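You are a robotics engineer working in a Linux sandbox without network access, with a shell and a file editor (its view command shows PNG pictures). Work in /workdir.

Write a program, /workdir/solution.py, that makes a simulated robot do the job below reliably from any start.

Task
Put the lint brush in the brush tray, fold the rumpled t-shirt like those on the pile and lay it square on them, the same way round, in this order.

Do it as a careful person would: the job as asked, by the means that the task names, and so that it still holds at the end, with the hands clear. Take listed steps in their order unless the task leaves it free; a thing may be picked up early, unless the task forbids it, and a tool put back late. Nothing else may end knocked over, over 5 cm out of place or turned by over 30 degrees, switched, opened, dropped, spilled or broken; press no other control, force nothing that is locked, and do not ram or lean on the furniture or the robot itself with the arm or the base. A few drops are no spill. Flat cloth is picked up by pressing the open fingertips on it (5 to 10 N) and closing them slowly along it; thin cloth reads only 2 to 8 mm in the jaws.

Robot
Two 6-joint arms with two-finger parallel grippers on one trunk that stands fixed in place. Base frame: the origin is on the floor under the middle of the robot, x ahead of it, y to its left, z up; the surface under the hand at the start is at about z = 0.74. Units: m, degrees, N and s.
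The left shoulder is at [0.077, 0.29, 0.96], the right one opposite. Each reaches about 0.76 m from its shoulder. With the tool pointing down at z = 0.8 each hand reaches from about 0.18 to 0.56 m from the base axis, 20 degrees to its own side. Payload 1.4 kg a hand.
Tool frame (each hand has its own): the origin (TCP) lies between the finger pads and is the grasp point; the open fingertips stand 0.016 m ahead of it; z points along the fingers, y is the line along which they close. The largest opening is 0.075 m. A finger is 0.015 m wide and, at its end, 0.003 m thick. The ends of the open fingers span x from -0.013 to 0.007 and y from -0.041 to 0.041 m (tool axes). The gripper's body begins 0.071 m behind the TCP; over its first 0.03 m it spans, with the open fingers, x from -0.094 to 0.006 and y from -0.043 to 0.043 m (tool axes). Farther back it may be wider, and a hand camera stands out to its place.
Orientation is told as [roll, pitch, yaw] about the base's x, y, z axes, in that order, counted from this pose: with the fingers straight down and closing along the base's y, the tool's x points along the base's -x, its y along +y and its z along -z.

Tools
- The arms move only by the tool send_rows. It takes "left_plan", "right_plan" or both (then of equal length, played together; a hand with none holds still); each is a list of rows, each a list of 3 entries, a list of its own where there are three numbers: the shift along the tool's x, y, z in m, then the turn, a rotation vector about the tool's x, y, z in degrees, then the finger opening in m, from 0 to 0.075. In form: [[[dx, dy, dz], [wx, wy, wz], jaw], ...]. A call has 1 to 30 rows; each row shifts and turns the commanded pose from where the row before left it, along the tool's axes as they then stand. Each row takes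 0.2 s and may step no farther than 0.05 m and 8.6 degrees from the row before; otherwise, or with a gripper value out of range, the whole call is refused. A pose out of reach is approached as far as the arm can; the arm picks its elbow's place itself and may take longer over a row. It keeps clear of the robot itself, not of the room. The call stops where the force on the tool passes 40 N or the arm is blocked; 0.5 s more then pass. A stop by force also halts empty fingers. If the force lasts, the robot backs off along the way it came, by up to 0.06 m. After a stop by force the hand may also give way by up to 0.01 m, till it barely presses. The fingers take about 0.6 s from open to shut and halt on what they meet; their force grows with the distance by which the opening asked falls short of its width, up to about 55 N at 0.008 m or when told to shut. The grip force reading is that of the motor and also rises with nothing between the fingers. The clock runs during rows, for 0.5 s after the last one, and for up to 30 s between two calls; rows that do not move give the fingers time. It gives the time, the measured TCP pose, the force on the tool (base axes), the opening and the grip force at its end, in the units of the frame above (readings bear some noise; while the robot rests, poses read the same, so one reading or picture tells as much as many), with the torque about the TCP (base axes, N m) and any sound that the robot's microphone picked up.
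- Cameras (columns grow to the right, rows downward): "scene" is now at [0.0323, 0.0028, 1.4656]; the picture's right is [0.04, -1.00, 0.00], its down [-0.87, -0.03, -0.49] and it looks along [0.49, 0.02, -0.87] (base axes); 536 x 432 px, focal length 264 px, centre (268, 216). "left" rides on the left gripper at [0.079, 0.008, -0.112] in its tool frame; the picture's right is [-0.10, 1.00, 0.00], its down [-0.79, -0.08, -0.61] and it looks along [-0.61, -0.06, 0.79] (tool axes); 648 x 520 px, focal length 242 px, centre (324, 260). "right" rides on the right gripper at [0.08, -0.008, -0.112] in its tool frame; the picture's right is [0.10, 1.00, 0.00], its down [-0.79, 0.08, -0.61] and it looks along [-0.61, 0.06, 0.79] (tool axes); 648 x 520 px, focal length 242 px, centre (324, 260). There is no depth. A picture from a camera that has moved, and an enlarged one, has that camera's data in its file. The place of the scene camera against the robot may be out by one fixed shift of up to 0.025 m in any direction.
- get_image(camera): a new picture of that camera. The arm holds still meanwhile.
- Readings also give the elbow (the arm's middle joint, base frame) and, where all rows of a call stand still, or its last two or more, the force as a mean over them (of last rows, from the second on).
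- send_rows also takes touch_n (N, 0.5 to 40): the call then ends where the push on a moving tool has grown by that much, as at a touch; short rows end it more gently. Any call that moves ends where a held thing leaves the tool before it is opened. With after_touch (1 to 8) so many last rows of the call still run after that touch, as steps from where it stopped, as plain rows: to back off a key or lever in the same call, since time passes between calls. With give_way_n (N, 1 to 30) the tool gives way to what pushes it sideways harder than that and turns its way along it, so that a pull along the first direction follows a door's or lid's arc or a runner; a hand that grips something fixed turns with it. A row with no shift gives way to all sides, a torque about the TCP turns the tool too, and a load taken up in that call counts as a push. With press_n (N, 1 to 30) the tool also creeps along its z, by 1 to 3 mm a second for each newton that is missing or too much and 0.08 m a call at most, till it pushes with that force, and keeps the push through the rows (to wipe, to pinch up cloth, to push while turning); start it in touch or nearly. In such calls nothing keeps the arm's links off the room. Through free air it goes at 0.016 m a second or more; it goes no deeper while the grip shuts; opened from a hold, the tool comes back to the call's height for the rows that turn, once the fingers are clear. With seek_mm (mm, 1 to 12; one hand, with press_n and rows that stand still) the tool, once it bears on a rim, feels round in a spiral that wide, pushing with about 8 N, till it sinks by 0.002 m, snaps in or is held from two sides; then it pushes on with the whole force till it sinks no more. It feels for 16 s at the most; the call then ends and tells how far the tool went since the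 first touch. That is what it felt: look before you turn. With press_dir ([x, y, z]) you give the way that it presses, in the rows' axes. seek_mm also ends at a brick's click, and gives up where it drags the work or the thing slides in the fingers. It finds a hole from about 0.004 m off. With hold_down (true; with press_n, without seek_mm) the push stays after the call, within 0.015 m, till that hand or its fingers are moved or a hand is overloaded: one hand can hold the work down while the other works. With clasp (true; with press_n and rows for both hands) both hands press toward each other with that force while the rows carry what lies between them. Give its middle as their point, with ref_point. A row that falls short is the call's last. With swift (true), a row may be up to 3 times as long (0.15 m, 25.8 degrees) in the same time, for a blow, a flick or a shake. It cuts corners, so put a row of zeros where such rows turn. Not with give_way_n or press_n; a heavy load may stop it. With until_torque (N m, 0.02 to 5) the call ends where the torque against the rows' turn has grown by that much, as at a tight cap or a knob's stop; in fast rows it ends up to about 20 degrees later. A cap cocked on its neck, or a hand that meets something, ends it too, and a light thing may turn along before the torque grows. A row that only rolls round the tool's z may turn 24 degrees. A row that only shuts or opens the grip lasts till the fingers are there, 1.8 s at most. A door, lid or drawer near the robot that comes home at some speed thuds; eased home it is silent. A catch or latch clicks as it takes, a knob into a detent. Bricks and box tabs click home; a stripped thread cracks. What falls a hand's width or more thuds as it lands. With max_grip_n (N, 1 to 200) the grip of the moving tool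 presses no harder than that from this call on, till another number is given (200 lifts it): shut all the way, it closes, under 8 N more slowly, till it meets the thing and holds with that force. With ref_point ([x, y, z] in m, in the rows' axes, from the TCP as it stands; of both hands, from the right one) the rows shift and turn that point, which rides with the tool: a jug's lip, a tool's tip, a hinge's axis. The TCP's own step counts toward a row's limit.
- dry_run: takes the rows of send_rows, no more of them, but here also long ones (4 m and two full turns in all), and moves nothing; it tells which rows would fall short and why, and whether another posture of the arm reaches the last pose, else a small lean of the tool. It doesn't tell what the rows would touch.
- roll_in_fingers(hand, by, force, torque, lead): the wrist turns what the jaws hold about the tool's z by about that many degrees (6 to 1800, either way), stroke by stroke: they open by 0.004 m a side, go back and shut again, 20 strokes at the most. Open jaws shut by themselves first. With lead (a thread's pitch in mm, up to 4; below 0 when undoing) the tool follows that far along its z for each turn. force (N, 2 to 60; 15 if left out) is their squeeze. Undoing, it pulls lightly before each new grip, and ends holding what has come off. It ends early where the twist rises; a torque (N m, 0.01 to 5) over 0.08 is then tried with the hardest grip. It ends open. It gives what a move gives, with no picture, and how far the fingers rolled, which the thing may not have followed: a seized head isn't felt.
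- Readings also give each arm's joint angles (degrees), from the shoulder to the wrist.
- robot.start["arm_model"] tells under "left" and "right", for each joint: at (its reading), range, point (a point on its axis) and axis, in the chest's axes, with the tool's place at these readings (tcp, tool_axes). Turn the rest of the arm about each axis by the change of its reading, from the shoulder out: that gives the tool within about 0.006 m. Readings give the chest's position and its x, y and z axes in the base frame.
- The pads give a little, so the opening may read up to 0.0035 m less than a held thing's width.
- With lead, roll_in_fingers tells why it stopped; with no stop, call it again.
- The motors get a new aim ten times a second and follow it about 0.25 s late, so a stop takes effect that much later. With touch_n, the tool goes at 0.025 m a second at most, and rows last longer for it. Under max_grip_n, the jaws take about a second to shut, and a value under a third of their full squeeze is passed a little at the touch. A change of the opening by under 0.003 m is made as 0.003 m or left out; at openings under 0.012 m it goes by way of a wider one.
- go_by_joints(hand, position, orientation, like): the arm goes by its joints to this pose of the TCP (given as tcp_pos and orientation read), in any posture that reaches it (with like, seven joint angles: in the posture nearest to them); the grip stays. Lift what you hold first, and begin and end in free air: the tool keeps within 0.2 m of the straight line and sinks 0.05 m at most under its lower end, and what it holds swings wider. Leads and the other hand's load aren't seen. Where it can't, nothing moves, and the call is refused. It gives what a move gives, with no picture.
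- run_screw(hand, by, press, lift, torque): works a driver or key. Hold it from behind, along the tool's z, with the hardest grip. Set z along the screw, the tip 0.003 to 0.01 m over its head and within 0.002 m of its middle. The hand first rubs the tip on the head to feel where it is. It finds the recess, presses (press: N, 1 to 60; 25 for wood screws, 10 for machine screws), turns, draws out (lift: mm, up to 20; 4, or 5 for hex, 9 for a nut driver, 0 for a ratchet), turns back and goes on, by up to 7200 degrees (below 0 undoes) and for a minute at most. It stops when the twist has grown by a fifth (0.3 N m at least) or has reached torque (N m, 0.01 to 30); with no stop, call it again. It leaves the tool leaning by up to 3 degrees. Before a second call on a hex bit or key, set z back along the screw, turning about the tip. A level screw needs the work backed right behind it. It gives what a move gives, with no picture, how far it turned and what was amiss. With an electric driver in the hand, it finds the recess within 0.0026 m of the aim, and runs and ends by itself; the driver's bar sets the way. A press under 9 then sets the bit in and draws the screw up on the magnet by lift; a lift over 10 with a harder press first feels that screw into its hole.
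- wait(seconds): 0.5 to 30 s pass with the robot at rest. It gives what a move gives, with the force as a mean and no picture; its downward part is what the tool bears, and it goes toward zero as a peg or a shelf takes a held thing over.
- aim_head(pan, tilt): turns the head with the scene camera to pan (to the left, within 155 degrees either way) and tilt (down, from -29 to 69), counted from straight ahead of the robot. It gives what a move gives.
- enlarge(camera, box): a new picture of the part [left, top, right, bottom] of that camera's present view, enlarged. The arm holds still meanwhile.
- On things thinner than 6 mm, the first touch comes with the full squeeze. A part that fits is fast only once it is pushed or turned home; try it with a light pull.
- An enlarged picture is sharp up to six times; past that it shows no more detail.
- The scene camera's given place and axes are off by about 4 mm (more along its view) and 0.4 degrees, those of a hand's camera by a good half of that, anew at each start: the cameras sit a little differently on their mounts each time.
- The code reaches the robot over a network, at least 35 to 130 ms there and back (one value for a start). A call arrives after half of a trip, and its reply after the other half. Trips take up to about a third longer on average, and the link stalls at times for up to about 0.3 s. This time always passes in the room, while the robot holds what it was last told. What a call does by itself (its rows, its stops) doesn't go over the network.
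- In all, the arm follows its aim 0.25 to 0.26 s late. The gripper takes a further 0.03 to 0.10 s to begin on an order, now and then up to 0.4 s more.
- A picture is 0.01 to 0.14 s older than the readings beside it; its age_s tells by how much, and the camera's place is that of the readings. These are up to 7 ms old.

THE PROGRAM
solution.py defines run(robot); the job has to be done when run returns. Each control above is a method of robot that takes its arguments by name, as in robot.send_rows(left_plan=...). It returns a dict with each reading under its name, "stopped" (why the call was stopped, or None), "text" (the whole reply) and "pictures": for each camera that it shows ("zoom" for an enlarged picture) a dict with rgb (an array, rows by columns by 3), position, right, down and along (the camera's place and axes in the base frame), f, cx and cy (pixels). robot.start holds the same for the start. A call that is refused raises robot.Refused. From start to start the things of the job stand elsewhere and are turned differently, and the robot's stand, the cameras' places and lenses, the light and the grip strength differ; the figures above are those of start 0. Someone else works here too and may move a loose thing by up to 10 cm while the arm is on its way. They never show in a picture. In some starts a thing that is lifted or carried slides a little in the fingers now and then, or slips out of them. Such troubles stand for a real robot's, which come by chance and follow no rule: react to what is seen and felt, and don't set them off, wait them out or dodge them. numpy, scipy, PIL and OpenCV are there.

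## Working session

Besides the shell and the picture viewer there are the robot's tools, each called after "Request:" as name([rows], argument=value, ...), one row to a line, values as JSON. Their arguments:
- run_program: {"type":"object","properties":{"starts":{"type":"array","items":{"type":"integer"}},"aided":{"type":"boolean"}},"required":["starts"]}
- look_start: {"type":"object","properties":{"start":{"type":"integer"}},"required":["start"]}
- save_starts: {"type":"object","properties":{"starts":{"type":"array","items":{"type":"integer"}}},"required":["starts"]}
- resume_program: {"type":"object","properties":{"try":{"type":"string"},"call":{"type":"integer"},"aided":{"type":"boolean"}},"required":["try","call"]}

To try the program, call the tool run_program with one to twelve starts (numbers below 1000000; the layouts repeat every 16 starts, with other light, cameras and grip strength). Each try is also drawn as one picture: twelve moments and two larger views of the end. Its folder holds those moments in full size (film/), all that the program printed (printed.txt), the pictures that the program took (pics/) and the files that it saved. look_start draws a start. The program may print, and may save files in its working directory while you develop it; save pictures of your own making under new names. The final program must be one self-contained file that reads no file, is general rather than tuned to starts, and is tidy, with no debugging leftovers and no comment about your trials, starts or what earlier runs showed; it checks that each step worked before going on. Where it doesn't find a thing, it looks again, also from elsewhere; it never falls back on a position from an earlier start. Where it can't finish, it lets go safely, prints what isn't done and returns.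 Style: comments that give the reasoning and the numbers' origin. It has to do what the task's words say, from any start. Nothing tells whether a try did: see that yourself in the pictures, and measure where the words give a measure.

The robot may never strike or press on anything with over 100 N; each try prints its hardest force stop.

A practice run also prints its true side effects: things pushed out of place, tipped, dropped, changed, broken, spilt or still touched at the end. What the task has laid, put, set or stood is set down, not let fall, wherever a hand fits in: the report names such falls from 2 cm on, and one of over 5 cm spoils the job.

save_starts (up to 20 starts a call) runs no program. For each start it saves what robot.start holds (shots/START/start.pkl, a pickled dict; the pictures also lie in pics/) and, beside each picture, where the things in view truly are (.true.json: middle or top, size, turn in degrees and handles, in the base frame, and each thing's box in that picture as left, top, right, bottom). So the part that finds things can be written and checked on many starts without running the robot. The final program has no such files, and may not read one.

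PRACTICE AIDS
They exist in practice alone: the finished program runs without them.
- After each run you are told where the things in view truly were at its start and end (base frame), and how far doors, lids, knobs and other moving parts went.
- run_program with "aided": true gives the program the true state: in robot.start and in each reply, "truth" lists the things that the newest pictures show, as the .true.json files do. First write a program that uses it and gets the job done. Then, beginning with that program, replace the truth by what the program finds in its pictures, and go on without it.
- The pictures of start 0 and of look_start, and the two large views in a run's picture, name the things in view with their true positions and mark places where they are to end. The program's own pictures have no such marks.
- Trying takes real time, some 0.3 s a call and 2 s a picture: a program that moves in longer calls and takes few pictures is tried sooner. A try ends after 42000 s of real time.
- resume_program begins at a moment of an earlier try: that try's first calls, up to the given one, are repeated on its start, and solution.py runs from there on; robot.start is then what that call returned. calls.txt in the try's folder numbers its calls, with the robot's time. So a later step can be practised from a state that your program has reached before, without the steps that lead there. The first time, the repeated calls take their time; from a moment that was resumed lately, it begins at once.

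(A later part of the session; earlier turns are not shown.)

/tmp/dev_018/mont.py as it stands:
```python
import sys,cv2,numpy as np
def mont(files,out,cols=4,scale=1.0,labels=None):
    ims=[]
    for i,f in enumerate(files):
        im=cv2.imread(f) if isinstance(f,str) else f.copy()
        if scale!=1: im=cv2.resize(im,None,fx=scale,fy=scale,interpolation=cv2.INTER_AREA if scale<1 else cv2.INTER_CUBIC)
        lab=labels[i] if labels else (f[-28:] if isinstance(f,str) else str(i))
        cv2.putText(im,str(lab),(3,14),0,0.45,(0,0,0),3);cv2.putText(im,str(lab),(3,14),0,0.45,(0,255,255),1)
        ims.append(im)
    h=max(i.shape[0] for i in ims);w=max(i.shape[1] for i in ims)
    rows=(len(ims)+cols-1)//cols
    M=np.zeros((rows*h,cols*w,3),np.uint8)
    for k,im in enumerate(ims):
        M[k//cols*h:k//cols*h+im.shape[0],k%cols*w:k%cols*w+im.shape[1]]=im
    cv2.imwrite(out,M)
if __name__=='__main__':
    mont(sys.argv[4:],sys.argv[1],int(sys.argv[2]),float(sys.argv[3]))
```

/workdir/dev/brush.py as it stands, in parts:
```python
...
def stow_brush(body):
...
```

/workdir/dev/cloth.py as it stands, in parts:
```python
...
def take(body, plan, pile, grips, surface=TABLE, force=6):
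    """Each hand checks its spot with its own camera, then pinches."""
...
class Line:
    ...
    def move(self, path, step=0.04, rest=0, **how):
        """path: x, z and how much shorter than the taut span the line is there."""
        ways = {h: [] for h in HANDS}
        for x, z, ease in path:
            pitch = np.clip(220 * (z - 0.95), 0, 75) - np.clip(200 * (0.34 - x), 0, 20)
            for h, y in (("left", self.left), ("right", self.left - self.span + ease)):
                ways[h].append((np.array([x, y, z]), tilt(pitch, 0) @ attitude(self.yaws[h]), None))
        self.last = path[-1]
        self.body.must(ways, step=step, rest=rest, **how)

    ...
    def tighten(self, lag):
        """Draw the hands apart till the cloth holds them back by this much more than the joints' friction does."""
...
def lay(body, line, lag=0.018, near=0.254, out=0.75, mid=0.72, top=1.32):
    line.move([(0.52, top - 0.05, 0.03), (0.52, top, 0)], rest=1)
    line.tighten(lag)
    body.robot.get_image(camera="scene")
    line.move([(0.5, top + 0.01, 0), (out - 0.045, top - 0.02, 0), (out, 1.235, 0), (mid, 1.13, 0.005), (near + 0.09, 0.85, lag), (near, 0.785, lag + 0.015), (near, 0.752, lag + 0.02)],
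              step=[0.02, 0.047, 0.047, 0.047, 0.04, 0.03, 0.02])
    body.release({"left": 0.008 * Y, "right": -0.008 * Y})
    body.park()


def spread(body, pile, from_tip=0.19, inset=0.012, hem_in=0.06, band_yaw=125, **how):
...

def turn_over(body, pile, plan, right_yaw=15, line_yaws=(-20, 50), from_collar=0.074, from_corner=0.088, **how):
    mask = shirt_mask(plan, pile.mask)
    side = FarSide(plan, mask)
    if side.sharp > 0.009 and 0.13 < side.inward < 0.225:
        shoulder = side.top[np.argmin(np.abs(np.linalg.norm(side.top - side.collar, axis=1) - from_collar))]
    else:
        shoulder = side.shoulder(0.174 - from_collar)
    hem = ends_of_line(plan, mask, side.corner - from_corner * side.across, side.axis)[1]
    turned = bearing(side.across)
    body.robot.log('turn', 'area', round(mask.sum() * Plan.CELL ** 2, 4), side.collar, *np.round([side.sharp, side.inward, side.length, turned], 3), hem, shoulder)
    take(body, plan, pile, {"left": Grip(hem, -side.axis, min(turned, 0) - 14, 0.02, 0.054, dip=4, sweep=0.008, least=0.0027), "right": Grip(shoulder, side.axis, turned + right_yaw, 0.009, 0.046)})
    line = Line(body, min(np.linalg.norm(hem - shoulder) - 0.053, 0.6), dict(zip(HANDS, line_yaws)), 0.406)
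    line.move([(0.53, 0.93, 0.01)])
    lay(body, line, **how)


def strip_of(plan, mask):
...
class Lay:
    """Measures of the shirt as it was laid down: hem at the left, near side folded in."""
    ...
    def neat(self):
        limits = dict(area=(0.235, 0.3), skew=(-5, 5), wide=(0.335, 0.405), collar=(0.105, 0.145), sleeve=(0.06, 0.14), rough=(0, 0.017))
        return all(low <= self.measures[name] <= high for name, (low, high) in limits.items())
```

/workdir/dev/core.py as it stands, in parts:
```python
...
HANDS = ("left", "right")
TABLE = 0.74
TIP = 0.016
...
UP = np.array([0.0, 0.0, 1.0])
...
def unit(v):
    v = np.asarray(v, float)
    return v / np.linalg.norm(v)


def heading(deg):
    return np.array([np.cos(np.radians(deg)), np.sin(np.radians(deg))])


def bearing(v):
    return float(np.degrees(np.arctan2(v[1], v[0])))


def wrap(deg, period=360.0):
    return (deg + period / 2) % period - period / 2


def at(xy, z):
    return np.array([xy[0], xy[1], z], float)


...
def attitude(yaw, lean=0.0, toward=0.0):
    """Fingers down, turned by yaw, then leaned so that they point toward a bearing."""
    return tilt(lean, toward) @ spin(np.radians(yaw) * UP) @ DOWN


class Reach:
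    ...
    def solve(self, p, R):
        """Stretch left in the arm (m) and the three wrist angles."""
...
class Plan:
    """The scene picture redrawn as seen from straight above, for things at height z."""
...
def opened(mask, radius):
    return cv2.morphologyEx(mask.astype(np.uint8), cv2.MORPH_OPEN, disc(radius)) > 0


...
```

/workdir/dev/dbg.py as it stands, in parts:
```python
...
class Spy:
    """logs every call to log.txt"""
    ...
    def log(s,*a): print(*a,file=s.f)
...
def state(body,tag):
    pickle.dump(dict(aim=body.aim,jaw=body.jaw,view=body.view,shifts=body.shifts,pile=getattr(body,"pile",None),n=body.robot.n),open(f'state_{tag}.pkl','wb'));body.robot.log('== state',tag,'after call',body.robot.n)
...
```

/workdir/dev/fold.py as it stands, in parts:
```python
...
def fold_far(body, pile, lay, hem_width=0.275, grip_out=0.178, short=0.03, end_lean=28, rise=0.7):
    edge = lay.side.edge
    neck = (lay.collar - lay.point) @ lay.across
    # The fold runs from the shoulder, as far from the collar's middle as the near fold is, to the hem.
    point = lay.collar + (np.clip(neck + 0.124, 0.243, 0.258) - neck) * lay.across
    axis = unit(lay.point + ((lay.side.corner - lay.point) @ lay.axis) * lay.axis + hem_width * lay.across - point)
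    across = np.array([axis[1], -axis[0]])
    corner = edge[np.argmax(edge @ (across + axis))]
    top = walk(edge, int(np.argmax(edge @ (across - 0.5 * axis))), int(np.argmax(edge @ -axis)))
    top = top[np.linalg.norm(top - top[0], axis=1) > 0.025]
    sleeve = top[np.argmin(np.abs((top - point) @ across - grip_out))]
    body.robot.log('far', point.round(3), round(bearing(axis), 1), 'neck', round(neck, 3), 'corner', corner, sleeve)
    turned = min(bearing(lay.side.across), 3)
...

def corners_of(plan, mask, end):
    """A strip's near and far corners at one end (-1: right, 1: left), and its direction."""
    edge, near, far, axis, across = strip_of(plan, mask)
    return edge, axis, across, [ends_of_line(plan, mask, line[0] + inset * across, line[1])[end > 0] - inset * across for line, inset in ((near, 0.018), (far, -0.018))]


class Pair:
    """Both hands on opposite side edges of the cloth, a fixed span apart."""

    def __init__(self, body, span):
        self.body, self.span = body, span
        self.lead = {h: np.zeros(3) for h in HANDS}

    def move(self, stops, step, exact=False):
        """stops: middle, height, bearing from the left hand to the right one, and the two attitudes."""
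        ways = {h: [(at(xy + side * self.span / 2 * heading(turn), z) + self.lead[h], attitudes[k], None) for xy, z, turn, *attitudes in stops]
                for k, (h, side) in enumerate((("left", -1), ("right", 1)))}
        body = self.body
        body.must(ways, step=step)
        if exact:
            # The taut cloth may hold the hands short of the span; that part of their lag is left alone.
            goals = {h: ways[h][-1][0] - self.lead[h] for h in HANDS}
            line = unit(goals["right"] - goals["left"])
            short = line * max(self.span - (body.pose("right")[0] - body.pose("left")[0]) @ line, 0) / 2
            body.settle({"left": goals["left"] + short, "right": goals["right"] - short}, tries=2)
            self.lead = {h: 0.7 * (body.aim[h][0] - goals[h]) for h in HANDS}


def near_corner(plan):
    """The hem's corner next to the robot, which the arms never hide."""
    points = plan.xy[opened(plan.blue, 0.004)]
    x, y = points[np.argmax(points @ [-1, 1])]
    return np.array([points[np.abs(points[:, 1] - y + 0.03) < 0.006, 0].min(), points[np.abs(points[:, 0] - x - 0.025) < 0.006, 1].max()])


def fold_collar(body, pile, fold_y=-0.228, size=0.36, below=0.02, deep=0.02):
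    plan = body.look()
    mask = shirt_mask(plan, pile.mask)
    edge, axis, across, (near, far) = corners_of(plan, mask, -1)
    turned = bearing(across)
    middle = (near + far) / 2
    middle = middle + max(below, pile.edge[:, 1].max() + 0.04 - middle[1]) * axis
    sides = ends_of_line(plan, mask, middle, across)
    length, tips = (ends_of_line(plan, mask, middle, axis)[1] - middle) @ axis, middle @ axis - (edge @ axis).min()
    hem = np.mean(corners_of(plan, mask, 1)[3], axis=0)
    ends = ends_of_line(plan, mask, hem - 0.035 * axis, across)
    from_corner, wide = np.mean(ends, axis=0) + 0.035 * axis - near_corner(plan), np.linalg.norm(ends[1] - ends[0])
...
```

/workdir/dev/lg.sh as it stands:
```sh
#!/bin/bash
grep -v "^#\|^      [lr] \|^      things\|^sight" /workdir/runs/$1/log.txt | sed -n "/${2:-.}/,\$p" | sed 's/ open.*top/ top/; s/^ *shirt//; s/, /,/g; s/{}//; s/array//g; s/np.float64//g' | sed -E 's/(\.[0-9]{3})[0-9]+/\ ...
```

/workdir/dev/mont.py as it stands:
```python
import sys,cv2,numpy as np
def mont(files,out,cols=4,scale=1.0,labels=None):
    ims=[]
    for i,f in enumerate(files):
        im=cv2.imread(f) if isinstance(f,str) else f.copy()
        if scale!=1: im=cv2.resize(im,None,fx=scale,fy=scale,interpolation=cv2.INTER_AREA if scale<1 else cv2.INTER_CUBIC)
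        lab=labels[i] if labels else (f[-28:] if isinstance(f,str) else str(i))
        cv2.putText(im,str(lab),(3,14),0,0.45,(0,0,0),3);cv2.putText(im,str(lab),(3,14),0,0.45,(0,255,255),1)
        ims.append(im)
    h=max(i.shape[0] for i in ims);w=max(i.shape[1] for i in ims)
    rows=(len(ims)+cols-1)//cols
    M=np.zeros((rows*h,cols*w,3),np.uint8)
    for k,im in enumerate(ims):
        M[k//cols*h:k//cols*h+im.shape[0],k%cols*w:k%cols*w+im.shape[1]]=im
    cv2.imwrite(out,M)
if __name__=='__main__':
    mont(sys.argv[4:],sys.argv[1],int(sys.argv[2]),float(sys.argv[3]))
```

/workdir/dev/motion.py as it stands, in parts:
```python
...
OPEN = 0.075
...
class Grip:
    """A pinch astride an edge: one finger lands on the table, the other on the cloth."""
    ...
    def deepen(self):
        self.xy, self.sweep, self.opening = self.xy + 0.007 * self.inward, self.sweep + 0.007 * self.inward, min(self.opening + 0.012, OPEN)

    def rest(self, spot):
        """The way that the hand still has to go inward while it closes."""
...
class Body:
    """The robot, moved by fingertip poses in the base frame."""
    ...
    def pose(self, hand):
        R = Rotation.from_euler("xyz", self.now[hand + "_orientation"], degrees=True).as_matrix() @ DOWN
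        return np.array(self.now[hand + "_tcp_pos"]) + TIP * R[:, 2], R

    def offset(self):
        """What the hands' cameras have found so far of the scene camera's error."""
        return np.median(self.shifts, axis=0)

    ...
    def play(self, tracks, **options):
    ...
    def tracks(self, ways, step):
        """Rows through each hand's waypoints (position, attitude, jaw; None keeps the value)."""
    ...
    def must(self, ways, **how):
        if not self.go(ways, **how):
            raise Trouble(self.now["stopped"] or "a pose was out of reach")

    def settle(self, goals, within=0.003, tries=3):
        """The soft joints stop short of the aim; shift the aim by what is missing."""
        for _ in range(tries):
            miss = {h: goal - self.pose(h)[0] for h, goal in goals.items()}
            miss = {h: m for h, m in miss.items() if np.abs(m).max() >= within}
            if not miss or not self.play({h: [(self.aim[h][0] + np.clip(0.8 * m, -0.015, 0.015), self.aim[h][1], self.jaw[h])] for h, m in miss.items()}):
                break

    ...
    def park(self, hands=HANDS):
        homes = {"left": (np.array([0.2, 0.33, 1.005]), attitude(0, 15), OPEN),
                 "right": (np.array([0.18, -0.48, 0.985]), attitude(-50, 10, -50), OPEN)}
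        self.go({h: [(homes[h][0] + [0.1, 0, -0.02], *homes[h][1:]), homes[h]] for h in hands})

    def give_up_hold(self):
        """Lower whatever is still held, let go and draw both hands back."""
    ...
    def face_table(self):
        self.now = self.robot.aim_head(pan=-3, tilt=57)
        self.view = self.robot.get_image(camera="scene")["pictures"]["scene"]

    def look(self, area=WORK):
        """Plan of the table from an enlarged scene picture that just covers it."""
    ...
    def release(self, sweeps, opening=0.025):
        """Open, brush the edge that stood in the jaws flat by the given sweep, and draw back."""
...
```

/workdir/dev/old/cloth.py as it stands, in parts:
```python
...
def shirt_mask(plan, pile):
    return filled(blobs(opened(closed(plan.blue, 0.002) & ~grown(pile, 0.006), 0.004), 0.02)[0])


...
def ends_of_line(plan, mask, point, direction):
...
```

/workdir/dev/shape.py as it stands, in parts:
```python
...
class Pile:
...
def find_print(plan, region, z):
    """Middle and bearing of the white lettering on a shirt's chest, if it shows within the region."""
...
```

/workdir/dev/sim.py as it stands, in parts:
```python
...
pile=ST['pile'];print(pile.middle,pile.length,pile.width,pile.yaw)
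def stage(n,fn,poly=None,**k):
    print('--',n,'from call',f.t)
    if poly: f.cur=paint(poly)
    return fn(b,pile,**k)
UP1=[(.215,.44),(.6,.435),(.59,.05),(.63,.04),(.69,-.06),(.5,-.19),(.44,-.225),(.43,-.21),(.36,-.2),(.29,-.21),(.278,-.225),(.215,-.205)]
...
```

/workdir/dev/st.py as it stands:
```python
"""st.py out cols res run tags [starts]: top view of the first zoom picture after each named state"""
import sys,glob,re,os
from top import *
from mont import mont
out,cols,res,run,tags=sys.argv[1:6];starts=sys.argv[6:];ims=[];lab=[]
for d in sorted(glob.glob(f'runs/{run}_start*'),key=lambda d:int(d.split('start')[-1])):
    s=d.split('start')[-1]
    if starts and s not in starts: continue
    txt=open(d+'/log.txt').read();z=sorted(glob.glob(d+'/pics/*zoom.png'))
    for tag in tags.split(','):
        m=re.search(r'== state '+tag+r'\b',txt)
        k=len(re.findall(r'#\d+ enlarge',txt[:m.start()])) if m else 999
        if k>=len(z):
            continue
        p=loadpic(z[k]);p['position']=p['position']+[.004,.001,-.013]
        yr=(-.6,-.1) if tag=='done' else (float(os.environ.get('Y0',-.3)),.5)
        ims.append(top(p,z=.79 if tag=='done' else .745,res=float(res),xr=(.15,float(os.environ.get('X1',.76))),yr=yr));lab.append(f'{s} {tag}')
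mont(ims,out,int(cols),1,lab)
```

```bash
cd /workdir; cp dev/fold.py dev/old/fold_054.py; python3 - <<'E'
import re
s=open('dev/fold.py').read()
head=s[:s.index('def corners_of')].replace("np.clip(neck + 0.124, 0.243, 0.258)","np.clip(neck + 0.128, 0.252, 0.264)")
body='''class Pair:
    """Both hands on the two corners of one end of the cloth."""

    def __init__(self, body, plan, pile, edge, across, force=6):
        turned = bearing(across)
        grips = {}
        for h, angle in zip(HANDS, (35, 135)):
            inward = heading(turned + angle)
            corner = edge[edge @ inward < (edge @ inward).min() + 0.003].mean(0)
            corner = corner + max(pile.edge[:, 1].max() + 0.028 - corner[1], 0) * Y
            grips[h] = Grip(corner, inward, turned + angle - 90, 0.018, 0.052, dip=4, lean=20 * (h == "left"), sweep=0.008, least=0.0018)
        take(body, plan, pile, {"left": grips["left"]}, force=force)
        body.must({"left": (None, attitude(-55, 48, -105), None)})
        take(body, plan, pile, {"right": grips["right"]}, force=force)
        self.body, self.lead = body, {h: np.zeros(3) for h in HANDS}
        left, right = (body.touch[h][:2] for h in HANDS)
        self.middle = (left + right) / 2
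        self.drawn = self.middle - (grips["left"].shift + grips["right"].shift) / 2
        self.span, self.skew = (right - left) @ across + 0.008, (left - right) @ heading(turned + 90)
        body.robot.log('pair', [g.edge for g in grips.values()], left, right, self.span, self.skew)

    def move(self, stops, step, exact=False):
        """stops: middle, height, bearing from the left hand to the right one, how far the end is turned up and over, and the two attitudes."""
        ways = {h: [] for h in HANDS}
        for xy, z, turn, over, *attitudes in stops:
            half = (at(self.span * heading(turn), 0) + self.skew * at(heading(over)[0] * heading(turn - 90), heading(over)[1])) / 2
            for h, side, angles in zip(HANDS, (-1, 1), attitudes):
                ways[h].append((at(xy, z) + side * half + self.lead[h], attitude(*angles), None))
        body = self.body
        body.must(ways, step=step)
        if exact:
            # The taut cloth may hold the hands short of the span; that part of their lag is left alone.
            goals = {h: ways[h][-1][0] - self.lead[h] for h in HANDS}
            line = goals["right"] - goals["left"]
            short = unit(line) * max((line - body.pose("right")[0] + body.pose("left")[0]) @ unit(line), 0) / 2
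            body.settle({"left": goals["left"] + short, "right": goals["right"] - short}, tries=2)
            self.lead = {h: 0.7 * (body.aim[h][0] - goals[h]) for h in HANDS}


def near_corner(plan):
    """The hem's corner next to the robot, which the arms never hide."""
    points = plan.xy[opened(plan.blue, 0.004)]
    x, y = points[np.argmax(points @ [-1, 1])]
    return np.array([points[np.abs(points[:, 1] - y + 0.03) < 0.006, 0].min(), points[np.abs(points[:, 0] - x - 0.025) < 0.006, 1].max()])


def fold_collar(body, pile, fold_y=-0.215, size=0.365):
    plan = body.look()
    mask = shirt_mask(plan, pile.mask)
    edge, near, far, axis, across = strip_of(plan, mask)
    centre = (near[0] + far[0]) / 2
    hem = ends_of_line(plan, mask, centre, axis)[1]
    from_corner = hem - near_corner(plan)
    pair = Pair(body, plan, pile, edge, across)
    length, tips, aside = (hem - pair.drawn) @ axis - 0.012, pair.drawn @ axis - (edge @ axis).min() + 0.012, (pair.drawn - centre) @ across
    body.robot.log('strip', round(bearing(across), 1), 'length', length, 'tips', tips, 'aside', aside)
    base, upper = pair.middle, size - tips

    def go(stops, step, exact=False):
        pair.move([(base + (y - base[1]) * axis, TABLE + z, bearing(axis) - 90, *rest) for y, z, *rest in stops], step, exact)

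    hem_y = fold_y + length - upper - 0.008
    high, poses = 0.43, ((-32, 64, -66), (44, 50, 46))
    go([(fold_y + 0.01, 0.12, 40, (-52, 50, -95), (45, 10, 20)), (fold_y, high, 90, *poses)], 0.035)
    for attempt in range(3):
        body.settle({h: at(body.pose(h)[0], TABLE + high + side * pair.skew / 2) for h, side in zip(HANDS, (-1, 1))}, tries=1)
        seen = near_corner(body.look()) + from_corner + body.offset()
        body.robot.log('top', round(high, 3), 'hem', round(hem_y, 3), seen)
        if seen[1] - hem_y < 0.02 or attempt == 2:
            break
        high = min(high + 0.6 * (seen[1] - hem_y), 0.52)
        go([(fold_y, high, 90, *poses)], 0.02)
    fold_y += seen[1] - hem_y
    base = base + (fold_y - base[1]) * axis
    axis = unit(seen + aside * across - base)
    end = fold_y + upper
    go([(fold_y + 0.005, upper + 0.05, 90, (-22, 60, -66), (42, 46, 46)), (fold_y + 0.02, upper + 0.005, 90, (-12, 55, -66), (40, 42, 46)),
        (fold_y + 0.55 * upper, 0.04 + 0.55 * upper, 135, (25, 32, -60), (35, 28, 40))], 0.03)
    body.look()
    go([(end - 0.045, 0.1, 160, (48, 20, -75), (-5, 15, 40))], 0.025)
    body.look()
    go([(end - 0.003, 0.04, 180, (55, 15, -100), (-45, 20, 50))], 0.02, True)
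    body.look()
    body.play(body.tracks({h: [(body.aim[h][0] - 0.024 * UP, None, None)] for h in HANDS}, 0.013))
    turned = bearing(axis) - 90
    body.release({"left": 0.018 * heading(turned + 140), "right": 0.02 * heading(turned + 45)})
    body.park()


def stack(body, pile, over=0.0):
    plan = body.look()
    plan = Plan(plan.pic, TABLE + 0.012, plan.area)
    mask = shirt_mask(plan, pile.mask)
    edge, near, far, axis, across = strip_of(plan, mask)
    centre = (near[0] + far[0]) / 2
    neck = ends_of_line(plan, mask, centre, axis)[1]
    pair = Pair(body, plan, pile, edge, across)
    up = (edge - pair.drawn) @ axis
    aside = (pair.drawn - centre) @ across
    diagonal = np.linalg.norm(neck - pair.drawn - pair.span / 2 * across + pair.skew / 2 * axis)
    body.robot.log('packet', round(bearing(across), 1), 'wide', (far[0] - near[0]) @ across, np.ptp(edge @ across), 'up', up.min(), up.max(), 'aside', aside, 'diag', diagonal, find_print(plan, mask, TABLE + 0.025))
    end = pile.middle + body.offset() - (up.min() + up.max()) / 2 * X - aside * Y
    end[0] = max(end[0] + 0.008, 0.212)
    path = [(0.555, -0.28, 0.0, 0.85, 0, (-55, 50, -85), (42, 15, 0)),
            (0.57, -0.4, 0.3, 0.855, -14, (-62, 56, -75), (32, 15, 0)),
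            (0.54, -0.505, 0.7, 0.865, -35, (-72, 62, -78), (12, 8, -20)),
            (0.46, -0.575, 1.0, 0.885, -54, (-85, 64, -82), (-8, 5, -30)),
            (0.37, -0.595, 1.0, 0.905, -68, (-100, 62, -90), (-22, 0, 0)),
            (0.295, -0.58, 0.8, 0.91, -80, (-112, 55, -98), (-34, 0, 0))]
    for x, y, part, z, turn, *attitudes in path:
        pair.move([(np.array([x, y - part * over]) - 0.125 * heading(turn), z, turn, 0, *attitudes)], 0.03)
        if x < 0.55:
            body.look((0.16, 0.8, -0.62, 0.1))
    last = wrap(pile.yaw, 180) - 90
    pair.move([(end + 0.045 * X, 0.9, last, 0, (-130, 40, -115), (-44, 0, 0))], 0.02)
    body.look((0.16, 0.8, -0.62, 0.1))
    pair.move([(end, 0.82, last, 0, (-138, 30, -130), (-45, 0, 0))], 0.015, True)
    body.play(body.tracks({h: [(body.aim[h][0] - 0.022 * UP, None, None)] for h in HANDS}, 0.013))
    body.release({"left": 0.018 * heading(100), "right": 0.018 * heading(-135)})
    body.go({"left": (np.array([0.3, -0.08, 0.95]), attitude(-80), None), "right": (np.array([0.25, -0.54, 0.96]), attitude(-30), None)})
    body.park()
'''
open('dev/fold.py','w').write(head+body)
s=open('dev/cloth.py').read()
s=s.replace('''        for x, z, ease in path:
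            pitch''','''        for x, z, ease, *drift in path:
            left = self.left + sum(drift)
            pitch''').replace('(("left", self.left), ("right", self.left - self.span + ease))','(("left", left), ("right", left - self.span + ease))')
s=s.replace("(near + 0.09, 0.85, lag), (near, 0.785, lag + 0.015), (near, 0.752, lag + 0.02)]","(near + 0.09, 0.85, lag, drift - 0.006), (near, 0.785, lag + 0.015, drift), (near, 0.752, lag + 0.02, drift)]")
s=s.replace("    line.tighten(lag)\n","    line.tighten(lag)\n    drift = 0.426 - line.left\n").replace("from_collar=0.074","from_collar=0.08")
open('dev/cloth.py','w').write(s)
s=open('dev/motion.py').read()
s=s.replace("min(self.opening + 0.012, OPEN)\n","min(self.opening + 0.012, OPEN)\n        self.dip += 2\n")
open('dev/motion.py','w').write(s)
E
cat > /tmp/simQ.py <<'E'
import sys;sys.path.insert(0,'/workdir/dev')
from sim import *
from fold import *
import fold
STRIP=[(.235,.445),(.505,.445),(.495,-.2),(.455,-.23),(.44,-.215),(.37,-.205),(.3,-.215),(.292,-.23),(.245,-.215)]
PACK=[(.228,.11),(.29,.14),(.44,.14),(.51,.11),(.51,-.215),(.228,-.215)]
seq=[.445,.12,.085]
fold.near_corner=lambda *a:np.array([.235,seq.pop(0)])
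if len(sys.argv)>1:
    mv=Pair.move
    def move(s,stops,step,*a):
        for st in stops:
            mv(s,[st],step if not isinstance(step,list) else .03)
            print(np.round(st[0],3),round(st[1],3),*[(h[0],np.round(q[1]).tolist(),round(float(q[0]),3),b.aim[h][1][:,2].round(2).tolist()) for h in HANDS for q in [b.reach[h].solve(b.aim[h][0]-TIP*b.aim[h][1][:,2],b.aim[h][1])]])
    Pair.move=move
stage("turn",lambda b,p:turn_over(b,p,b.look()),UP1)
stage("collar",fold_collar,STRIP);stage("stack",stack,PACK);print(f.now['clock'])
E
python3 /tmp/simQ.py v
```

```text
[ 0.35925879 -0.40008081] 0.35367617797851564 0.28262661743164064 0.4373640716075897
-- turn from call 1
-- collar from call 22
[ 0.38  -0.205] 0.86 ('l', [9.0, 62.0, -17.0], 0.106, [-0.07, -0.76, -0.64]) ('r', [55.0, 91.0, -29.0], 0.075, [0.16, 0.06, -0.98])
[ 0.38  -0.215] 1.17 ('l', [26.0, 89.0, -34.0], 0.057, [0.38, -0.86, -0.34]) ('r', [56.0, 125.0, -30.0], 0.055, [0.62, 0.57, -0.54])
[ 0.38  -0.215] 1.189 ('l', [24.0, 89.0, -34.0], 0.057, [0.39, -0.87, -0.29]) ('r', [55.0, 125.0, -30.0], 0.052, [0.65, 0.57, -0.5])
[ 0.38  -0.214] 1.111 ('l', [31.0, 88.0, -43.0], 0.06, [0.35, -0.79, -0.5]) ('r', [64.0, 120.0, -30.0], 0.049, [0.5, 0.52, -0.69])
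[ 0.38  -0.199] 1.066 ('l', [28.0, 87.0, -52.0], 0.084, [0.33, -0.75, -0.57]) ('r', [58.0, 116.0, -27.0], 0.068, [0.46, 0.48, -0.74])
[ 0.379 -0.042] 0.957 ('l', [35.0, 84.0, -76.0], 0.182, [0.26, -0.46, -0.85]) ('r', [53.0, 95.0, -5.0], 0.053, [0.36, 0.3, -0.88])
[0.379 0.058] 0.84 ('l', [26.0, 77.0, -83.0], 0.261, [0.09, -0.33, -0.94]) ('r', [51.0, 91.0, 41.0], 0.028, [0.28, 0.23, -0.93])
CLOSE call 46 0.009 Lrail-Rcam 2 [[0.27, 0.09, 0.82], [0.48, 0.07, 0.81]]
[0.378 0.1  ] 0.78 ('l', [23.0, 76.0, -80.0], 0.267, [-0.04, -0.25, -0.97]) ('r', [42.0, 94.0, 83.0], 0.034, [0.22, 0.26, -0.94])
CLOSE call 47 0.013 Lrail-Rcam 0 [[0.27, 0.11, 0.78], [0.48, 0.09, 0.78]]
CLOSE call 48 0.013 Lrail-Rcam 0 [[0.27, 0.11, 0.77], [0.48, 0.09, 0.77]]
-- stack from call 50
[ 0.43 -0.28] 0.85 ('l', [15.0, 71.0, -13.0], 0.046, [0.07, -0.76, -0.64]) ('r', [52.0, 88.0, -36.0], 0.059, [0.26, 0.0, -0.97])
[ 0.449 -0.37 ] 0.855 ('l', [7.0, 81.0, -7.0], 0.025, [0.23, -0.83, -0.52]) ('r', [58.0, 92.0, -40.0], 0.035, [0.26, 0.0, -0.97])
[ 0.438 -0.433] 0.865 ('l', [-11.0, 78.0, 0.0], 0.033, [0.21, -0.92, -0.33]) ('r', [57.0, 90.0, -32.0], 0.035, [0.27, -0.11, -0.96])
[ 0.387 -0.474] 0.885 ('l', [-12.0, 76.0, 10.0], 0.034, [0.15, -0.94, -0.3]) ('r', [67.0, 90.0, -24.0], 0.032, [0.16, -0.1, -0.98])
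[ 0.323 -0.479] 0.905 ('l', [-9.0, 71.0, 20.0], 0.045, [0.02, -0.94, -0.33]) ('r', [75.0, 90.0, -19.0], 0.042, [0.04, -0.04, -1.0])
[ 0.273 -0.457] 0.91 ('l', [9.0, 66.0, 31.0], 0.043, [-0.1, -0.86, -0.49]) ('r', [71.0, 90.0, -13.0], 0.083, [0.0, 0.0, -1.0])
[ 0.257 -0.411] 0.9 ('l', [30.0, 60.0, 55.0], 0.037, [-0.23, -0.72, -0.65]) ('r', [64.0, 90.0, -4.0], 0.136, [0.0, 0.0, -1.0])
CLOSE call 74 0.003 Lrail2-Rupper 6 [[0.21, -0.29, 0.83], [0.22, -0.53, 0.83]]
[ 0.212 -0.411] 0.82 ('l', [41.0, 64.0, 62.0], 0.021, [-0.28, -0.55, -0.79]) ('r', [44.0, 90.0, -9.0], 0.196, [0.0, 0.0, -1.0])
CLOSE call 75 -0.002 left platform 1 [[0.21, -0.29, 0.81], [0.22, -0.53, 0.81]]
CLOSE call 76 -0.001 left platform 0 [[0.21, -0.29, 0.81], [0.22, -0.53, 0.81]]
138.0
```

```bash
cd /workdir; sed -i 's/(-138, 30, -130)/(-136, 36, -135)/' dev/fold.py; python3 /tmp/simQ.py; cat > solution.py <<'E'
import sys;sys.path.insert(0,'/workdir/dev')
from fold import *
import dbg,traceback
def run(robot):
    robot=dbg.Spy(robot);b=Body(robot)
    try:
        b.face_table();b.park();stow_brush(b);pile=b.pile=Pile(b.look());dbg.state(b,'brush')
        spread(b,pile)
        for n in range(5):
            dbg.state(b,f'down{n}');plan=b.look();lay=Lay(plan,pile);robot.log('lay',lay.face_up,lay.neat(),{k:round(float(v),3) for k,v in lay.measures.items()})
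            if n and n%2==0 and not lay.face_up and (lay.measures['sleeve']>.06 and .09<lay.measures['collar']<.16 or n==4): break
            turn_over(b,pile,plan)
        fold_far(b,pile,lay);dbg.state(b,'strip')
        fold_collar(b,pile);dbg.state(b,'packet');b.look((0.18, 0.6, -0.3, 0.2))
        stack(b,pile);dbg.state(b,'done')
    except Exception as e: print(repr(e),traceback.format_exc().split('\n')[-6:-3]);b.give_up_hold()
    b.look();b.look((.16,.62,-.6,-.2))
E
```

```text
[ 0.35925879 -0.40008081] 0.35367617797851564 0.28262661743164064 0.4373640716075897
-- turn from call 1
-- collar from call 22
CLOSE call 44 0.009 Lrail-Rcam 2 [[0.27, 0.09, 0.82], [0.48, 0.07, 0.81]]
CLOSE call 45 0.013 Lrail-Rcam 0 [[0.27, 0.11, 0.78], [0.48, 0.09, 0.78]]
CLOSE call 46 0.013 Lrail-Rcam 0 [[0.27, 0.11, 0.77], [0.48, 0.09, 0.77]]
-- stack from call 48
CLOSE call 74 0.009 left platform 1 [[0.21, -0.29, 0.81], [0.22, -0.53, 0.81]]
CLOSE call 75 0.01 left platform 3 [[0.21, -0.27, 0.81], [0.2, -0.54, 0.82]]
137.8
```

Request:
run_program(starts=[12,13,14,15,16,17], aided=true)

```text
start 12: the program ran to its end; ended at 361 s after 221 calls; force stops 0; side effects: none; picture: runs/056_start12/film.png
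truly, at the start (base frame, m): lint brush middle [0.38, 0.317, 0.752], turned -44.0 degrees; brush tray top [0.699, -0.361, 0.744], turned -61.0 degrees; cleanroom t-shirt middle [0.451, -0.041, 0.754], its own corners (two of the hem, then the upper outer ends) [[0.212, 0.164, 0.742], [0.201, -0.19, 0.764], [0.577, -0.237, 0.743], [0.594, 0.231, 0.747]], the middle of its top edge [0.597, -0.049, 0.77], 44% lying open; folded cleanroom t-shirt middle [0.367, -0.396, 0.769], turned -89.0 degrees; folded cleanroom t-shirt middle [0.385, -0.403, 0.749], turned -91.0 degrees
truly, at the end (base frame, m): lint brush middle [0.696, -0.356, 0.756], turned -61.0 degrees; brush tray top [0.698, -0.361, 0.744], turned -61.0 degrees; cleanroom t-shirt middle [0.349, -0.386, 0.786], its own corners (two of the hem, then the upper outer ends) [[0.459, -0.386, 0.791], [0.441, -0.492, 0.79], [0.353, -0.443, 0.784], [0.406, -0.205, 0.741]], the middle of its top edge [0.561, -0.389, 0.765], 35% lying open; folded cleanroom t-shirt middle [0.367, -0.396, 0.769], turned -89.0 degrees; folded cleanroom t-shirt middle [0.385, -0.403, 0.749], turned -91.0 degrees

start 13: the program ran to its end; ended at 289 s after 175 calls; force stops 0; side effects: clean pile was pushed out of place; picture: runs/056_start13/film.png
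truly, at the start (base frame, m): lint brush middle [0.43, 0.331, 0.752], turned 23.0 degrees; brush tray top [0.697, -0.382, 0.744], turned -69.0 degrees; cleanroom t-shirt middle [0.451, -0.041, 0.754], its own corners (two of the hem, then the upper outer ends) [[0.212, 0.164, 0.742], [0.201, -0.19, 0.764], [0.577, -0.237, 0.743], [0.594, 0.231, 0.747]], the middle of its top edge [0.597, -0.049, 0.77], 44% lying open; folded cleanroom t-shirt middle [0.367, -0.396, 0.769], turned -89.0 degrees; folded cleanroom t-shirt middle [0.385, -0.403, 0.749], turned -91.0 degrees
truly, at the end (base frame, m): lint brush middle [0.703, -0.375, 0.756], turned -75.0 degrees; brush tray top [0.697, -0.381, 0.744], turned -69.0 degrees; cleanroom t-shirt middle [0.357, 0.064, 0.748], its own corners (two of the hem, then the upper outer ends) [[0.307, 0.413, 0.747], [0.414, 0.409, 0.756], [0.383, -0.139, 0.754], [0.403, -0.129, 0.745]], the middle of its top edge [0.354, -0.227, 0.742], 46% lying open; folded cleanroom t-shirt middle [0.356, -0.395, 0.749], turned -69.0 degrees; folded cleanroom t-shirt middle [0.378, -0.367, 0.769], turned -35.0 degrees
Trouble('the fingers got no cloth') ['    take(body, plan, pile, {"right": grips["right"]}, force=force)', '    ~~~~^^^^^^^^^^^^^^^^^^^^^^^^^^^^^^^^^^^^^^^^^^^^^^^^^^^^^^^^^^', '  File "/workdir/dev/cloth.py", line 40, in take']

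start 14: the program ran to its end; ended at 89 s after 59 calls; force stops 0; side effects: lint brush was dropped, not set down; lint brush was let fall 8 cm into its place; picture: runs/056_start14/film.png
truly, at the start (base frame, m): lint brush middle [0.354, 0.29, 0.752], turned 6.0 degrees; cleanroom t-shirt middle [0.451, -0.041, 0.754], its own corners (two of the hem, then the upper outer ends) [[0.212, 0.164, 0.742], [0.201, -0.19, 0.764], [0.577, -0.237, 0.743], [0.594, 0.231, 0.747]], the middle of its top edge [0.597, -0.049, 0.77], 44% lying open; folded cleanroom t-shirt middle [0.367, -0.396, 0.769], turned -89.0 degrees; folded cleanroom t-shirt middle [0.385, -0.403, 0.749], turned -91.0 degrees
truly, at the end (base frame, m): lint brush middle [0.743, -0.281, 0.768], turned -102.0 degrees; brush tray top [0.738, -0.311, 0.744], turned -97.0 degrees; cleanroom t-shirt middle [0.451, -0.041, 0.754], its own corners (two of the hem, then the upper outer ends) [[0.212, 0.164, 0.742], [0.201, -0.19, 0.764], [0.577, -0.237, 0.743], [0.594, 0.231, 0.747]], the middle of its top edge [0.597, -0.049, 0.77], 44% lying open; folded cleanroom t-shirt middle [0.367, -0.396, 0.769], turned -89.0 degrees; folded cleanroom t-shirt middle [0.385, -0.403, 0.749], turned -91.0 degrees
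Brush: stopped in row 23 (right hand): the held thing left the tool; the commanded pose is now the measured one
Brush: the brush or its tray is not to be seen
Brush: the brush or its tray is not to be seen
Brush: the brush or its tray is not to be seen
Brush: the brush or its tray is not to be seen
Brush: the brush or its tray is not to be seen
Brush: the brush or its tray is not to be seen
Trouble('the brush is not in its tray') ["    b.face_table();b.park();stow_brush(b);pile=b.pile=Pile(b.look());dbg.state(b,'brush')", '                            ~~~~~~~~~~^^^', '  File "/workdir/dev/brush.py", line 155, in stow_brush']

start 15: the program ran to its end; ended at 358 s after 220 calls; force stops 0; side effects: none; picture: runs/056_start15/film.png
truly, at the start (base frame, m): lint brush middle [0.346, 0.245, 0.752], turned -34.0 degrees; cleanroom t-shirt middle [0.451, -0.041, 0.754], its own corners (two of the hem, then the upper outer ends) [[0.212, 0.164, 0.742], [0.201, -0.19, 0.764], [0.577, -0.237, 0.743], [0.594, 0.231, 0.747]], the middle of its top edge [0.597, -0.049, 0.77], 44% lying open; folded cleanroom t-shirt middle [0.367, -0.396, 0.769], turned -89.0 degrees; folded cleanroom t-shirt middle [0.385, -0.403, 0.749], turned -91.0 degrees
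truly, at the end (base frame, m): lint brush middle [0.724, -0.328, 0.756], turned -92.0 degrees; brush tray top [0.72, -0.345, 0.744], turned -89.0 degrees; cleanroom t-shirt middle [0.324, -0.368, 0.796], its own corners (two of the hem, then the upper outer ends) [[0.435, -0.288, 0.787], [0.478, -0.361, 0.787], [0.381, -0.453, 0.786], [0.315, -0.338, 0.805]], the middle of its top edge [0.498, -0.35, 0.797], 25% lying open; folded cleanroom t-shirt middle [0.369, -0.407, 0.769], turned -96.0 degrees; folded cleanroom t-shirt middle [0.385, -0.403, 0.749], turned -92.0 degrees

start 16: the program ran to its end; ended at 404 s after 239 calls; force stops 0; side effects: none; picture: runs/056_start16/film.png
truly, at the start (base frame, m): lint brush middle [0.439, 0.333, 0.752], turned -24.0 degrees; brush tray top [0.726, -0.392, 0.744], turned -59.0 degrees; cleanroom t-shirt middle [0.451, -0.041, 0.754], its own corners (two of the hem, then the upper outer ends) [[0.212, 0.164, 0.742], [0.201, -0.19, 0.764], [0.577, -0.237, 0.743], [0.594, 0.231, 0.747]], the middle of its top edge [0.597, -0.049, 0.77], 44% lying open; folded cleanroom t-shirt middle [0.367, -0.396, 0.769], turned -89.0 degrees; folded cleanroom t-shirt middle [0.385, -0.403, 0.749], turned -91.0 degrees
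truly, at the end (base frame, m): lint brush middle [0.728, -0.39, 0.756], turned -58.0 degrees; brush tray top [0.725, -0.392, 0.744], turned -59.0 degrees; cleanroom t-shirt middle [0.39, -0.043, 0.755], its own corners (two of the hem, then the upper outer ends) [[0.338, 0.075, 0.745], [0.44, 0.102, 0.751], [0.38, 0.01, 0.745], [0.252, -0.023, 0.741]], the middle of its top edge [0.422, 0.126, 0.742], 27% lying open; folded cleanroom t-shirt middle [0.367, -0.396, 0.769], turned -89.0 degrees; folded cleanroom t-shirt middle [0.385, -0.403, 0.749], turned -91.0 degrees
Brush: stopped in row 1 (right hand): the held thing left the tool; the commanded pose is now the measured one
Trouble('the fingers got no cloth') ['    take(body, plan, pile, {"right": grips["right"]}, force=force)', '    ~~~~^^^^^^^^^^^^^^^^^^^^^^^^^^^^^^^^^^^^^^^^^^^^^^^^^^^^^^^^^^', '  File "/workdir/dev/cloth.py", line 40, in take']

start 17: the program ran to its end; ended at 281 s after 167 calls; force stops 0; side effects: none; picture: runs/056_start17/film.png
truly, at the start (base frame, m): lint brush middle [0.401, 0.337, 0.752], turned -8.0 degrees; cleanroom t-shirt middle [0.451, -0.041, 0.754], its own corners (two of the hem, then the upper outer ends) [[0.212, 0.164, 0.742], [0.201, -0.19, 0.764], [0.577, -0.237, 0.743], [0.594, 0.231, 0.747]], the middle of its top edge [0.597, -0.049, 0.77], 44% lying open; folded cleanroom t-shirt middle [0.367, -0.396, 0.769], turned -89.0 degrees; folded cleanroom t-shirt middle [0.385, -0.403, 0.749], turned -91.0 degrees
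truly, at the end (base frame, m): lint brush middle [0.695, -0.312, 0.756], turned -93.0 degrees; brush tray top [0.686, -0.323, 0.744], turned -90.0 degrees; cleanroom t-shirt middle [0.345, -0.059, 0.756], its own corners (two of the hem, then the upper outer ends) [[0.317, 0.071, 0.746], [0.436, 0.071, 0.75], [0.436, -0.01, 0.771], [0.235, -0.002, 0.746]], the middle of its top edge [0.332, 0.119, 0.742], 27% lying open; folded cleanroom t-shirt middle [0.367, -0.396, 0.769], turned -89.0 degrees; folded cleanroom t-shirt middle [0.385, -0.403, 0.749], turned -91.0 degrees
Trouble('a pose was out of reach') ['    body.must(ways, step=step)', '    ~~~~~~~~~^^^^^^^^^^^^^^^^^', '  File "/workdir/dev/motion.py", line 110, in must']
```

```bash
cd /workdir; X1=.72 python3 dev/st.py view/a.png 3 .0024 056 down2,strip,packet 12 13 15 16 17; for s in 12 13 15 16 17; do echo "-- $s"; dev/lg.sh 056_start$s "state strip" | grep "^strip\|^pinched\|^top\|^packet\|^pair" | sed 's/pinched //; s/[(]//g; s/[)]//g'| cut -c1-130 | tr '\n' '|'; echo; done
```

```text
-- 12
left deep 0.028 of 0.018 width 0.004|right deep 0.023 of 0.018 width 0.003|pair [[ 0.258     ,-0.215],[ 0.488,-0.206]] [ 0.287 -0.226] [ 0.468 -0.192] 0.190 -0.026|strip 2.5 length 0.634 tips 0.048 aside 0.004|top 0.43 hem 0.095 [0.400 0.125]|top 0.449 hem 0.095 [0.400 0.111]|left deep 0.023 of 0.018 width 0.004|right deep 0.021 of 0.018 width 0.0|right deep 0.027 of 0.025 width 0.001|pair [[ 0.283,-0.158    ],[ 0.559     ,-0.144]] [ 0.293 -0.154] [ 0.531 -0.135] 0.246 0.005|packet 5.7 wide 0.300 0.329 up -0.029 0.339 aside 0.021 diag 0.347 [0.383,0.030 ],-178.937,0.137|
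-- 13
left deep 0.022 of 0.018 width 0.004|right deep 0.061 of 0.018 width 0.0|right deep 0.031 of 0.025 width 0.0|right deep 0.025 of 0.032 width 0.0|
-- 15
left deep 0.029 of 0.018 width 0.003|right deep 0.022 of 0.018 width 0.002|pair [[ 0.263,-0.194     ],[ 0.482,-0.191]] [ 0.286  -0.184] [ 0.451  -0.181] 0.173 0.005|strip 2.5 length 0.625 tips 0.052 aside 0.001|top 0.43 hem 0.09 [0.332 0.124]|top 0.451 hem 0.09 [0.330 0.108]|left deep 0.070 of 0.018 width 0.006|right deep 0.018 of 0.018 width 0.000|right deep 0.026 of 0.025 width 0.002|pair [[ 0.220,-0.190],[ 0.495,-0.177]] [ 0.300 -0.197] [ 0.458 -0.171] 0.168 -0.004|packet 7.4 wide 0.282 0.294 up -0.023 0.332 aside 0.035 diag 0.337 [ 0.317,-0.023],-173.527,0.128|
-- 16
left deep 0.026 of 0.018 width 0.003|right deep 0.024 of 0.018 width 0.003|pair [[ 0.265,-0.212],[ 0.471     ,-0.224]] [ 0.285 -0.204] [ 0.441 -0.195] 0.164 -0.009|strip -0.3 length 0.639 tips 0.048 aside -0.000|top 0.43 hem 0.1 [0.401 0.098]|left deep 0.017 of 0.018 width 0.003|right deep 0.022 of 0.018 width 0.0|right deep 0.033 of 0.025 width 0.0|right deep 0.046 of 0.032 width 0.0|
-- 17
left deep 0.023 of 0.018 width 0.004|right deep 0.022 of 0.018 width 0.002|pair [[ 0.280,-0.192],[ 0.504,-0.194]] [ 0.289 -0.179 ] [ 0.456 -0.189] 0.174 0.018|strip 3.2 length 0.632 tips 0.051 aside -0.007|top 0.43 hem 0.096 [0.350 0.133]|top 0.453 hem 0.096 [0.348 0.103]|
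```

View /workdir/view/a.png

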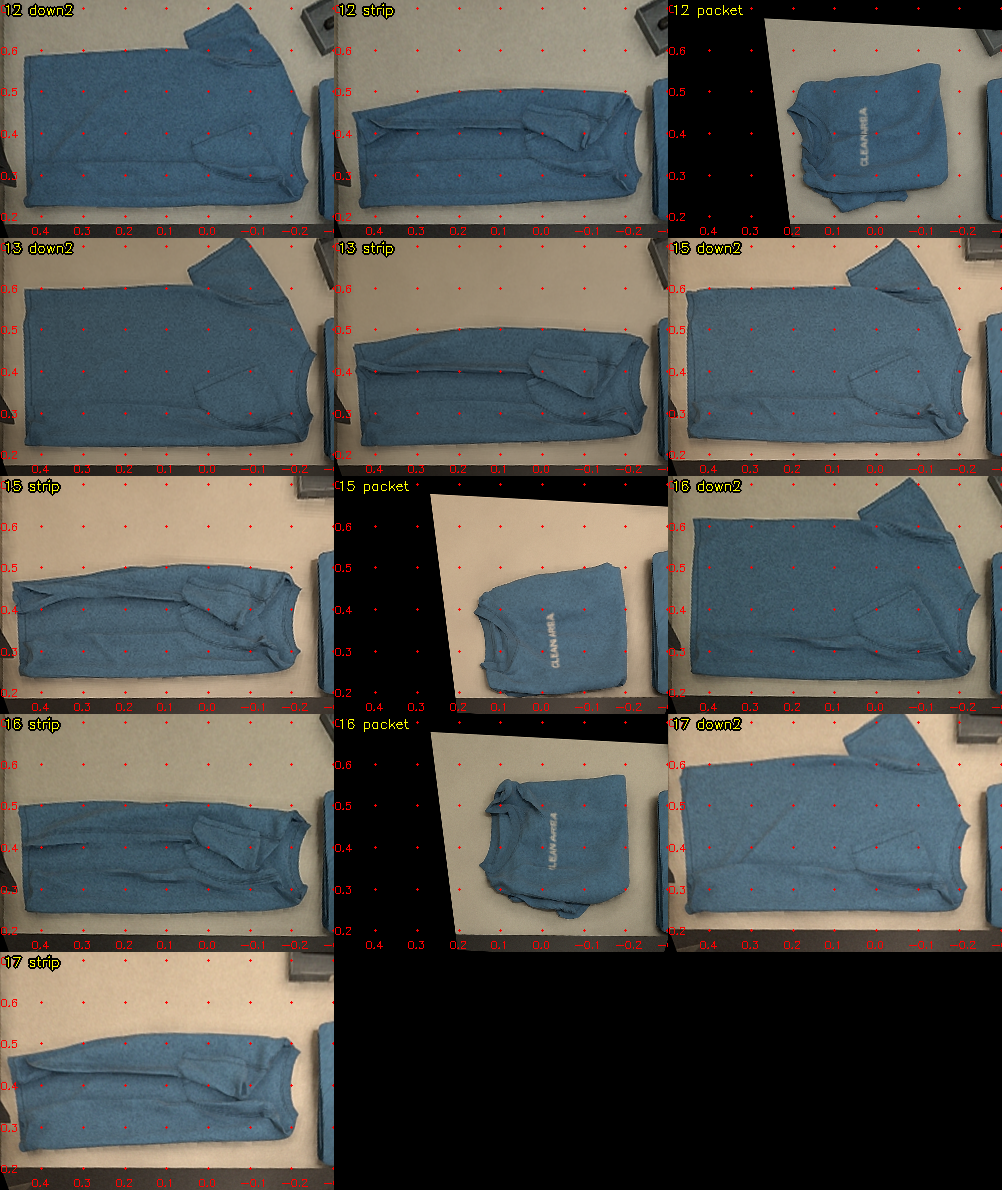

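```bash
cd /workdir; for r in 054_start{6,7,8,9,10,11} 056_start{12,15,16,17}; do echo -n "$r "; dev/lg.sh $r "state strip" | sed '/state packet/,$d' | grep neck | python3 -c "
import sys,re
for l in sys.stdin:
    v=[round(float(x)*100) for x in re.findall(r'-?\d\.\d+',l)];print(v[9]-v[12],v[10],v[11],'/',v[6]-v[12],'n',v[12],end=' | ')
print()"; done; S=12,15,16,17 ROW=1 python3 dev/seq.py 056 '^top' 230 -1:.25,.1,.85,.8 ; cp view/a.png view/b.png; python3 - <<'E'
import cv2,numpy as np
a=cv2.imread('/workdir/view/b.png');cv2.imwrite('/workdir/view/b.png',np.hstack(np.split(a,4)))
E
cd dev; python3 fin.py 4 .0016 056_start12 056_start15; cd ..; python3 - <<'E'
import cv2,numpy as np
a=cv2.imread('/workdir/view/a.png');b=cv2.imread('/workdir/view/b.png');W=max(a.shape[1],b.shape[1])
cv2.imwrite('/workdir/view/a.png',np.vstack([np.pad(i,((0,0),(0,W-i.shape[1]),(0,0))) for i in (b,a)]))
E
grep -B3 -A3 "reach" runs/056_start17/log.txt | tail -8 | cut -c1-260
```

```text
054_start6 2 -12 75 / 0 n 42 | 1 -17 113 / -5 n 43 | -1 -8 83 / -2 n 42 | -4 -4 75 / -2 n 42 | -5 -4 75 / -3 n 43 | -6 -4 75 / -4 n 44 | 
054_start7 8 -12 75 / 0 n 37 | 6 -20 109 / -1 n 38 | 6 -20 109 / 0 n 38 | -5 -8 79 / 2 n 37 | -6 -6 77 / 1 n 38 | -8 -6 77 / -1 n 40 | -9 -6 77 / -2 n 41 | 
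054_start8 6 -12 75 / 5 n 37 | 6 -18 110 / -5 n 36 | 3 -5 86 / 1 n 36 | 2 2 77 / 2 n 36 | 1 3 76 / 2 n 36 | 0 3 76 / 1 n 37 | 
054_start9 4 -12 74 / 5 n 39 | 3 -18 109 / -1 n 39 | -4 -3 80 / -1 n 38 | -5 -2 76 / -3 n 39 | -5 -2 75 / -3 n 39 | -6 -2 76 / -4 n 40 | 
054_start10 4 -11 75 / 0 n 39 | -8 -13 100 / -1 n 39 | -17 -7 77 / 2 n 39 | -18 -8 74 / 2 n 40 | -18 -8 74 / 2 n 40 | -18 -8 74 / 2 n 40 | 
054_start11 6 -13 74 / 3 n 38 | 6 -17 114 / -4 n 38 | -6 -6 76 / -2 n 38 | -8 -6 75 / -2 n 39 | -8 -6 75 / -2 n 39 | -8 -6 75 / -2 n 39 | 
056_start12 5 -11 74 / 3 n 38 | -2 -15 99 / -2 n 39 | -1 -15 99 / -1 n 39 | -12 5 78 / 5 n 38 | -13 6 74 / 4 n 39 | -13 6 74 / 4 n 39 | 
056_start15 7 -8 75 / 3 n 37 | -1 -17 95 / 8 n 36 | -2 -18 96 / 8 n 37 | -6 -6 75 / 13 n 34 | -4 -6 75 / 15 n 32 | -4 -6 75 / 15 n 32 | 
056_start16 7 -8 74 / 2 n 38 | 7 -19 109 / -3 n 38 | -13 -2 76 / -2 n 39 | -16 -2 74 / -4 n 42 | -16 -2 74 / -4 n 42 | 
056_start17 4 -10 75 / 1 n 39 | 3 -19 109 / 1 n 39 | -4 -17 102 / 5 n 39 | -12 -1 78 / 8 n 36 | -11 0 75 / 9 n 35 | -9 0 75 / 11 n 33 | 
      r [0.4236, 0.1055, 0.7975] [18.5, -0.6, -39.4] F [1.5, 2.8, -0.4] w 0.0449 g 0.0
#163 send_rows {'left_plan': 4, 'right_plan': 4} t=274.4 real=1878 !!right hand out of reach, approached as far as the arm can: row 1 (row 1: the arm would meet the other arm; short by 0.012 m and 0.0 degrees)
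      l [0.2557, 0.0842, 0.8348] [-7.0, 13.0, 53.2] F [-1.7, -1.4, -3.4] w 0.0445 g 0.1
      r [0.4198, 0.1012, 0.8098] [17.1, -0.3, -39.4] F [-2.5, -2.0, -2.8] w 0.0449 g 0.1
#164 send_rows {'left_plan': 11} t=277.2 real=1888 !!left hand out of reach, approached as far as the arm can: row 11 (row 11: the arm would meet the robot's body; short by 0.024 m and 0.0 degrees)
      l [0.2143, 0.3319, 0.9352] [0.6, -14.8, 0.5] F [2.0, -1.8, 0.5] w 0.075 g 0.0
#165 send_rows {'right_plan': 17} t=281.2 real=1890
      r [0.1795, -0.4796, 0.9984] [1.4, -10.2, -50.4] F [4.2, -1.6, 1.5] w 0.0729 g 0.0
```

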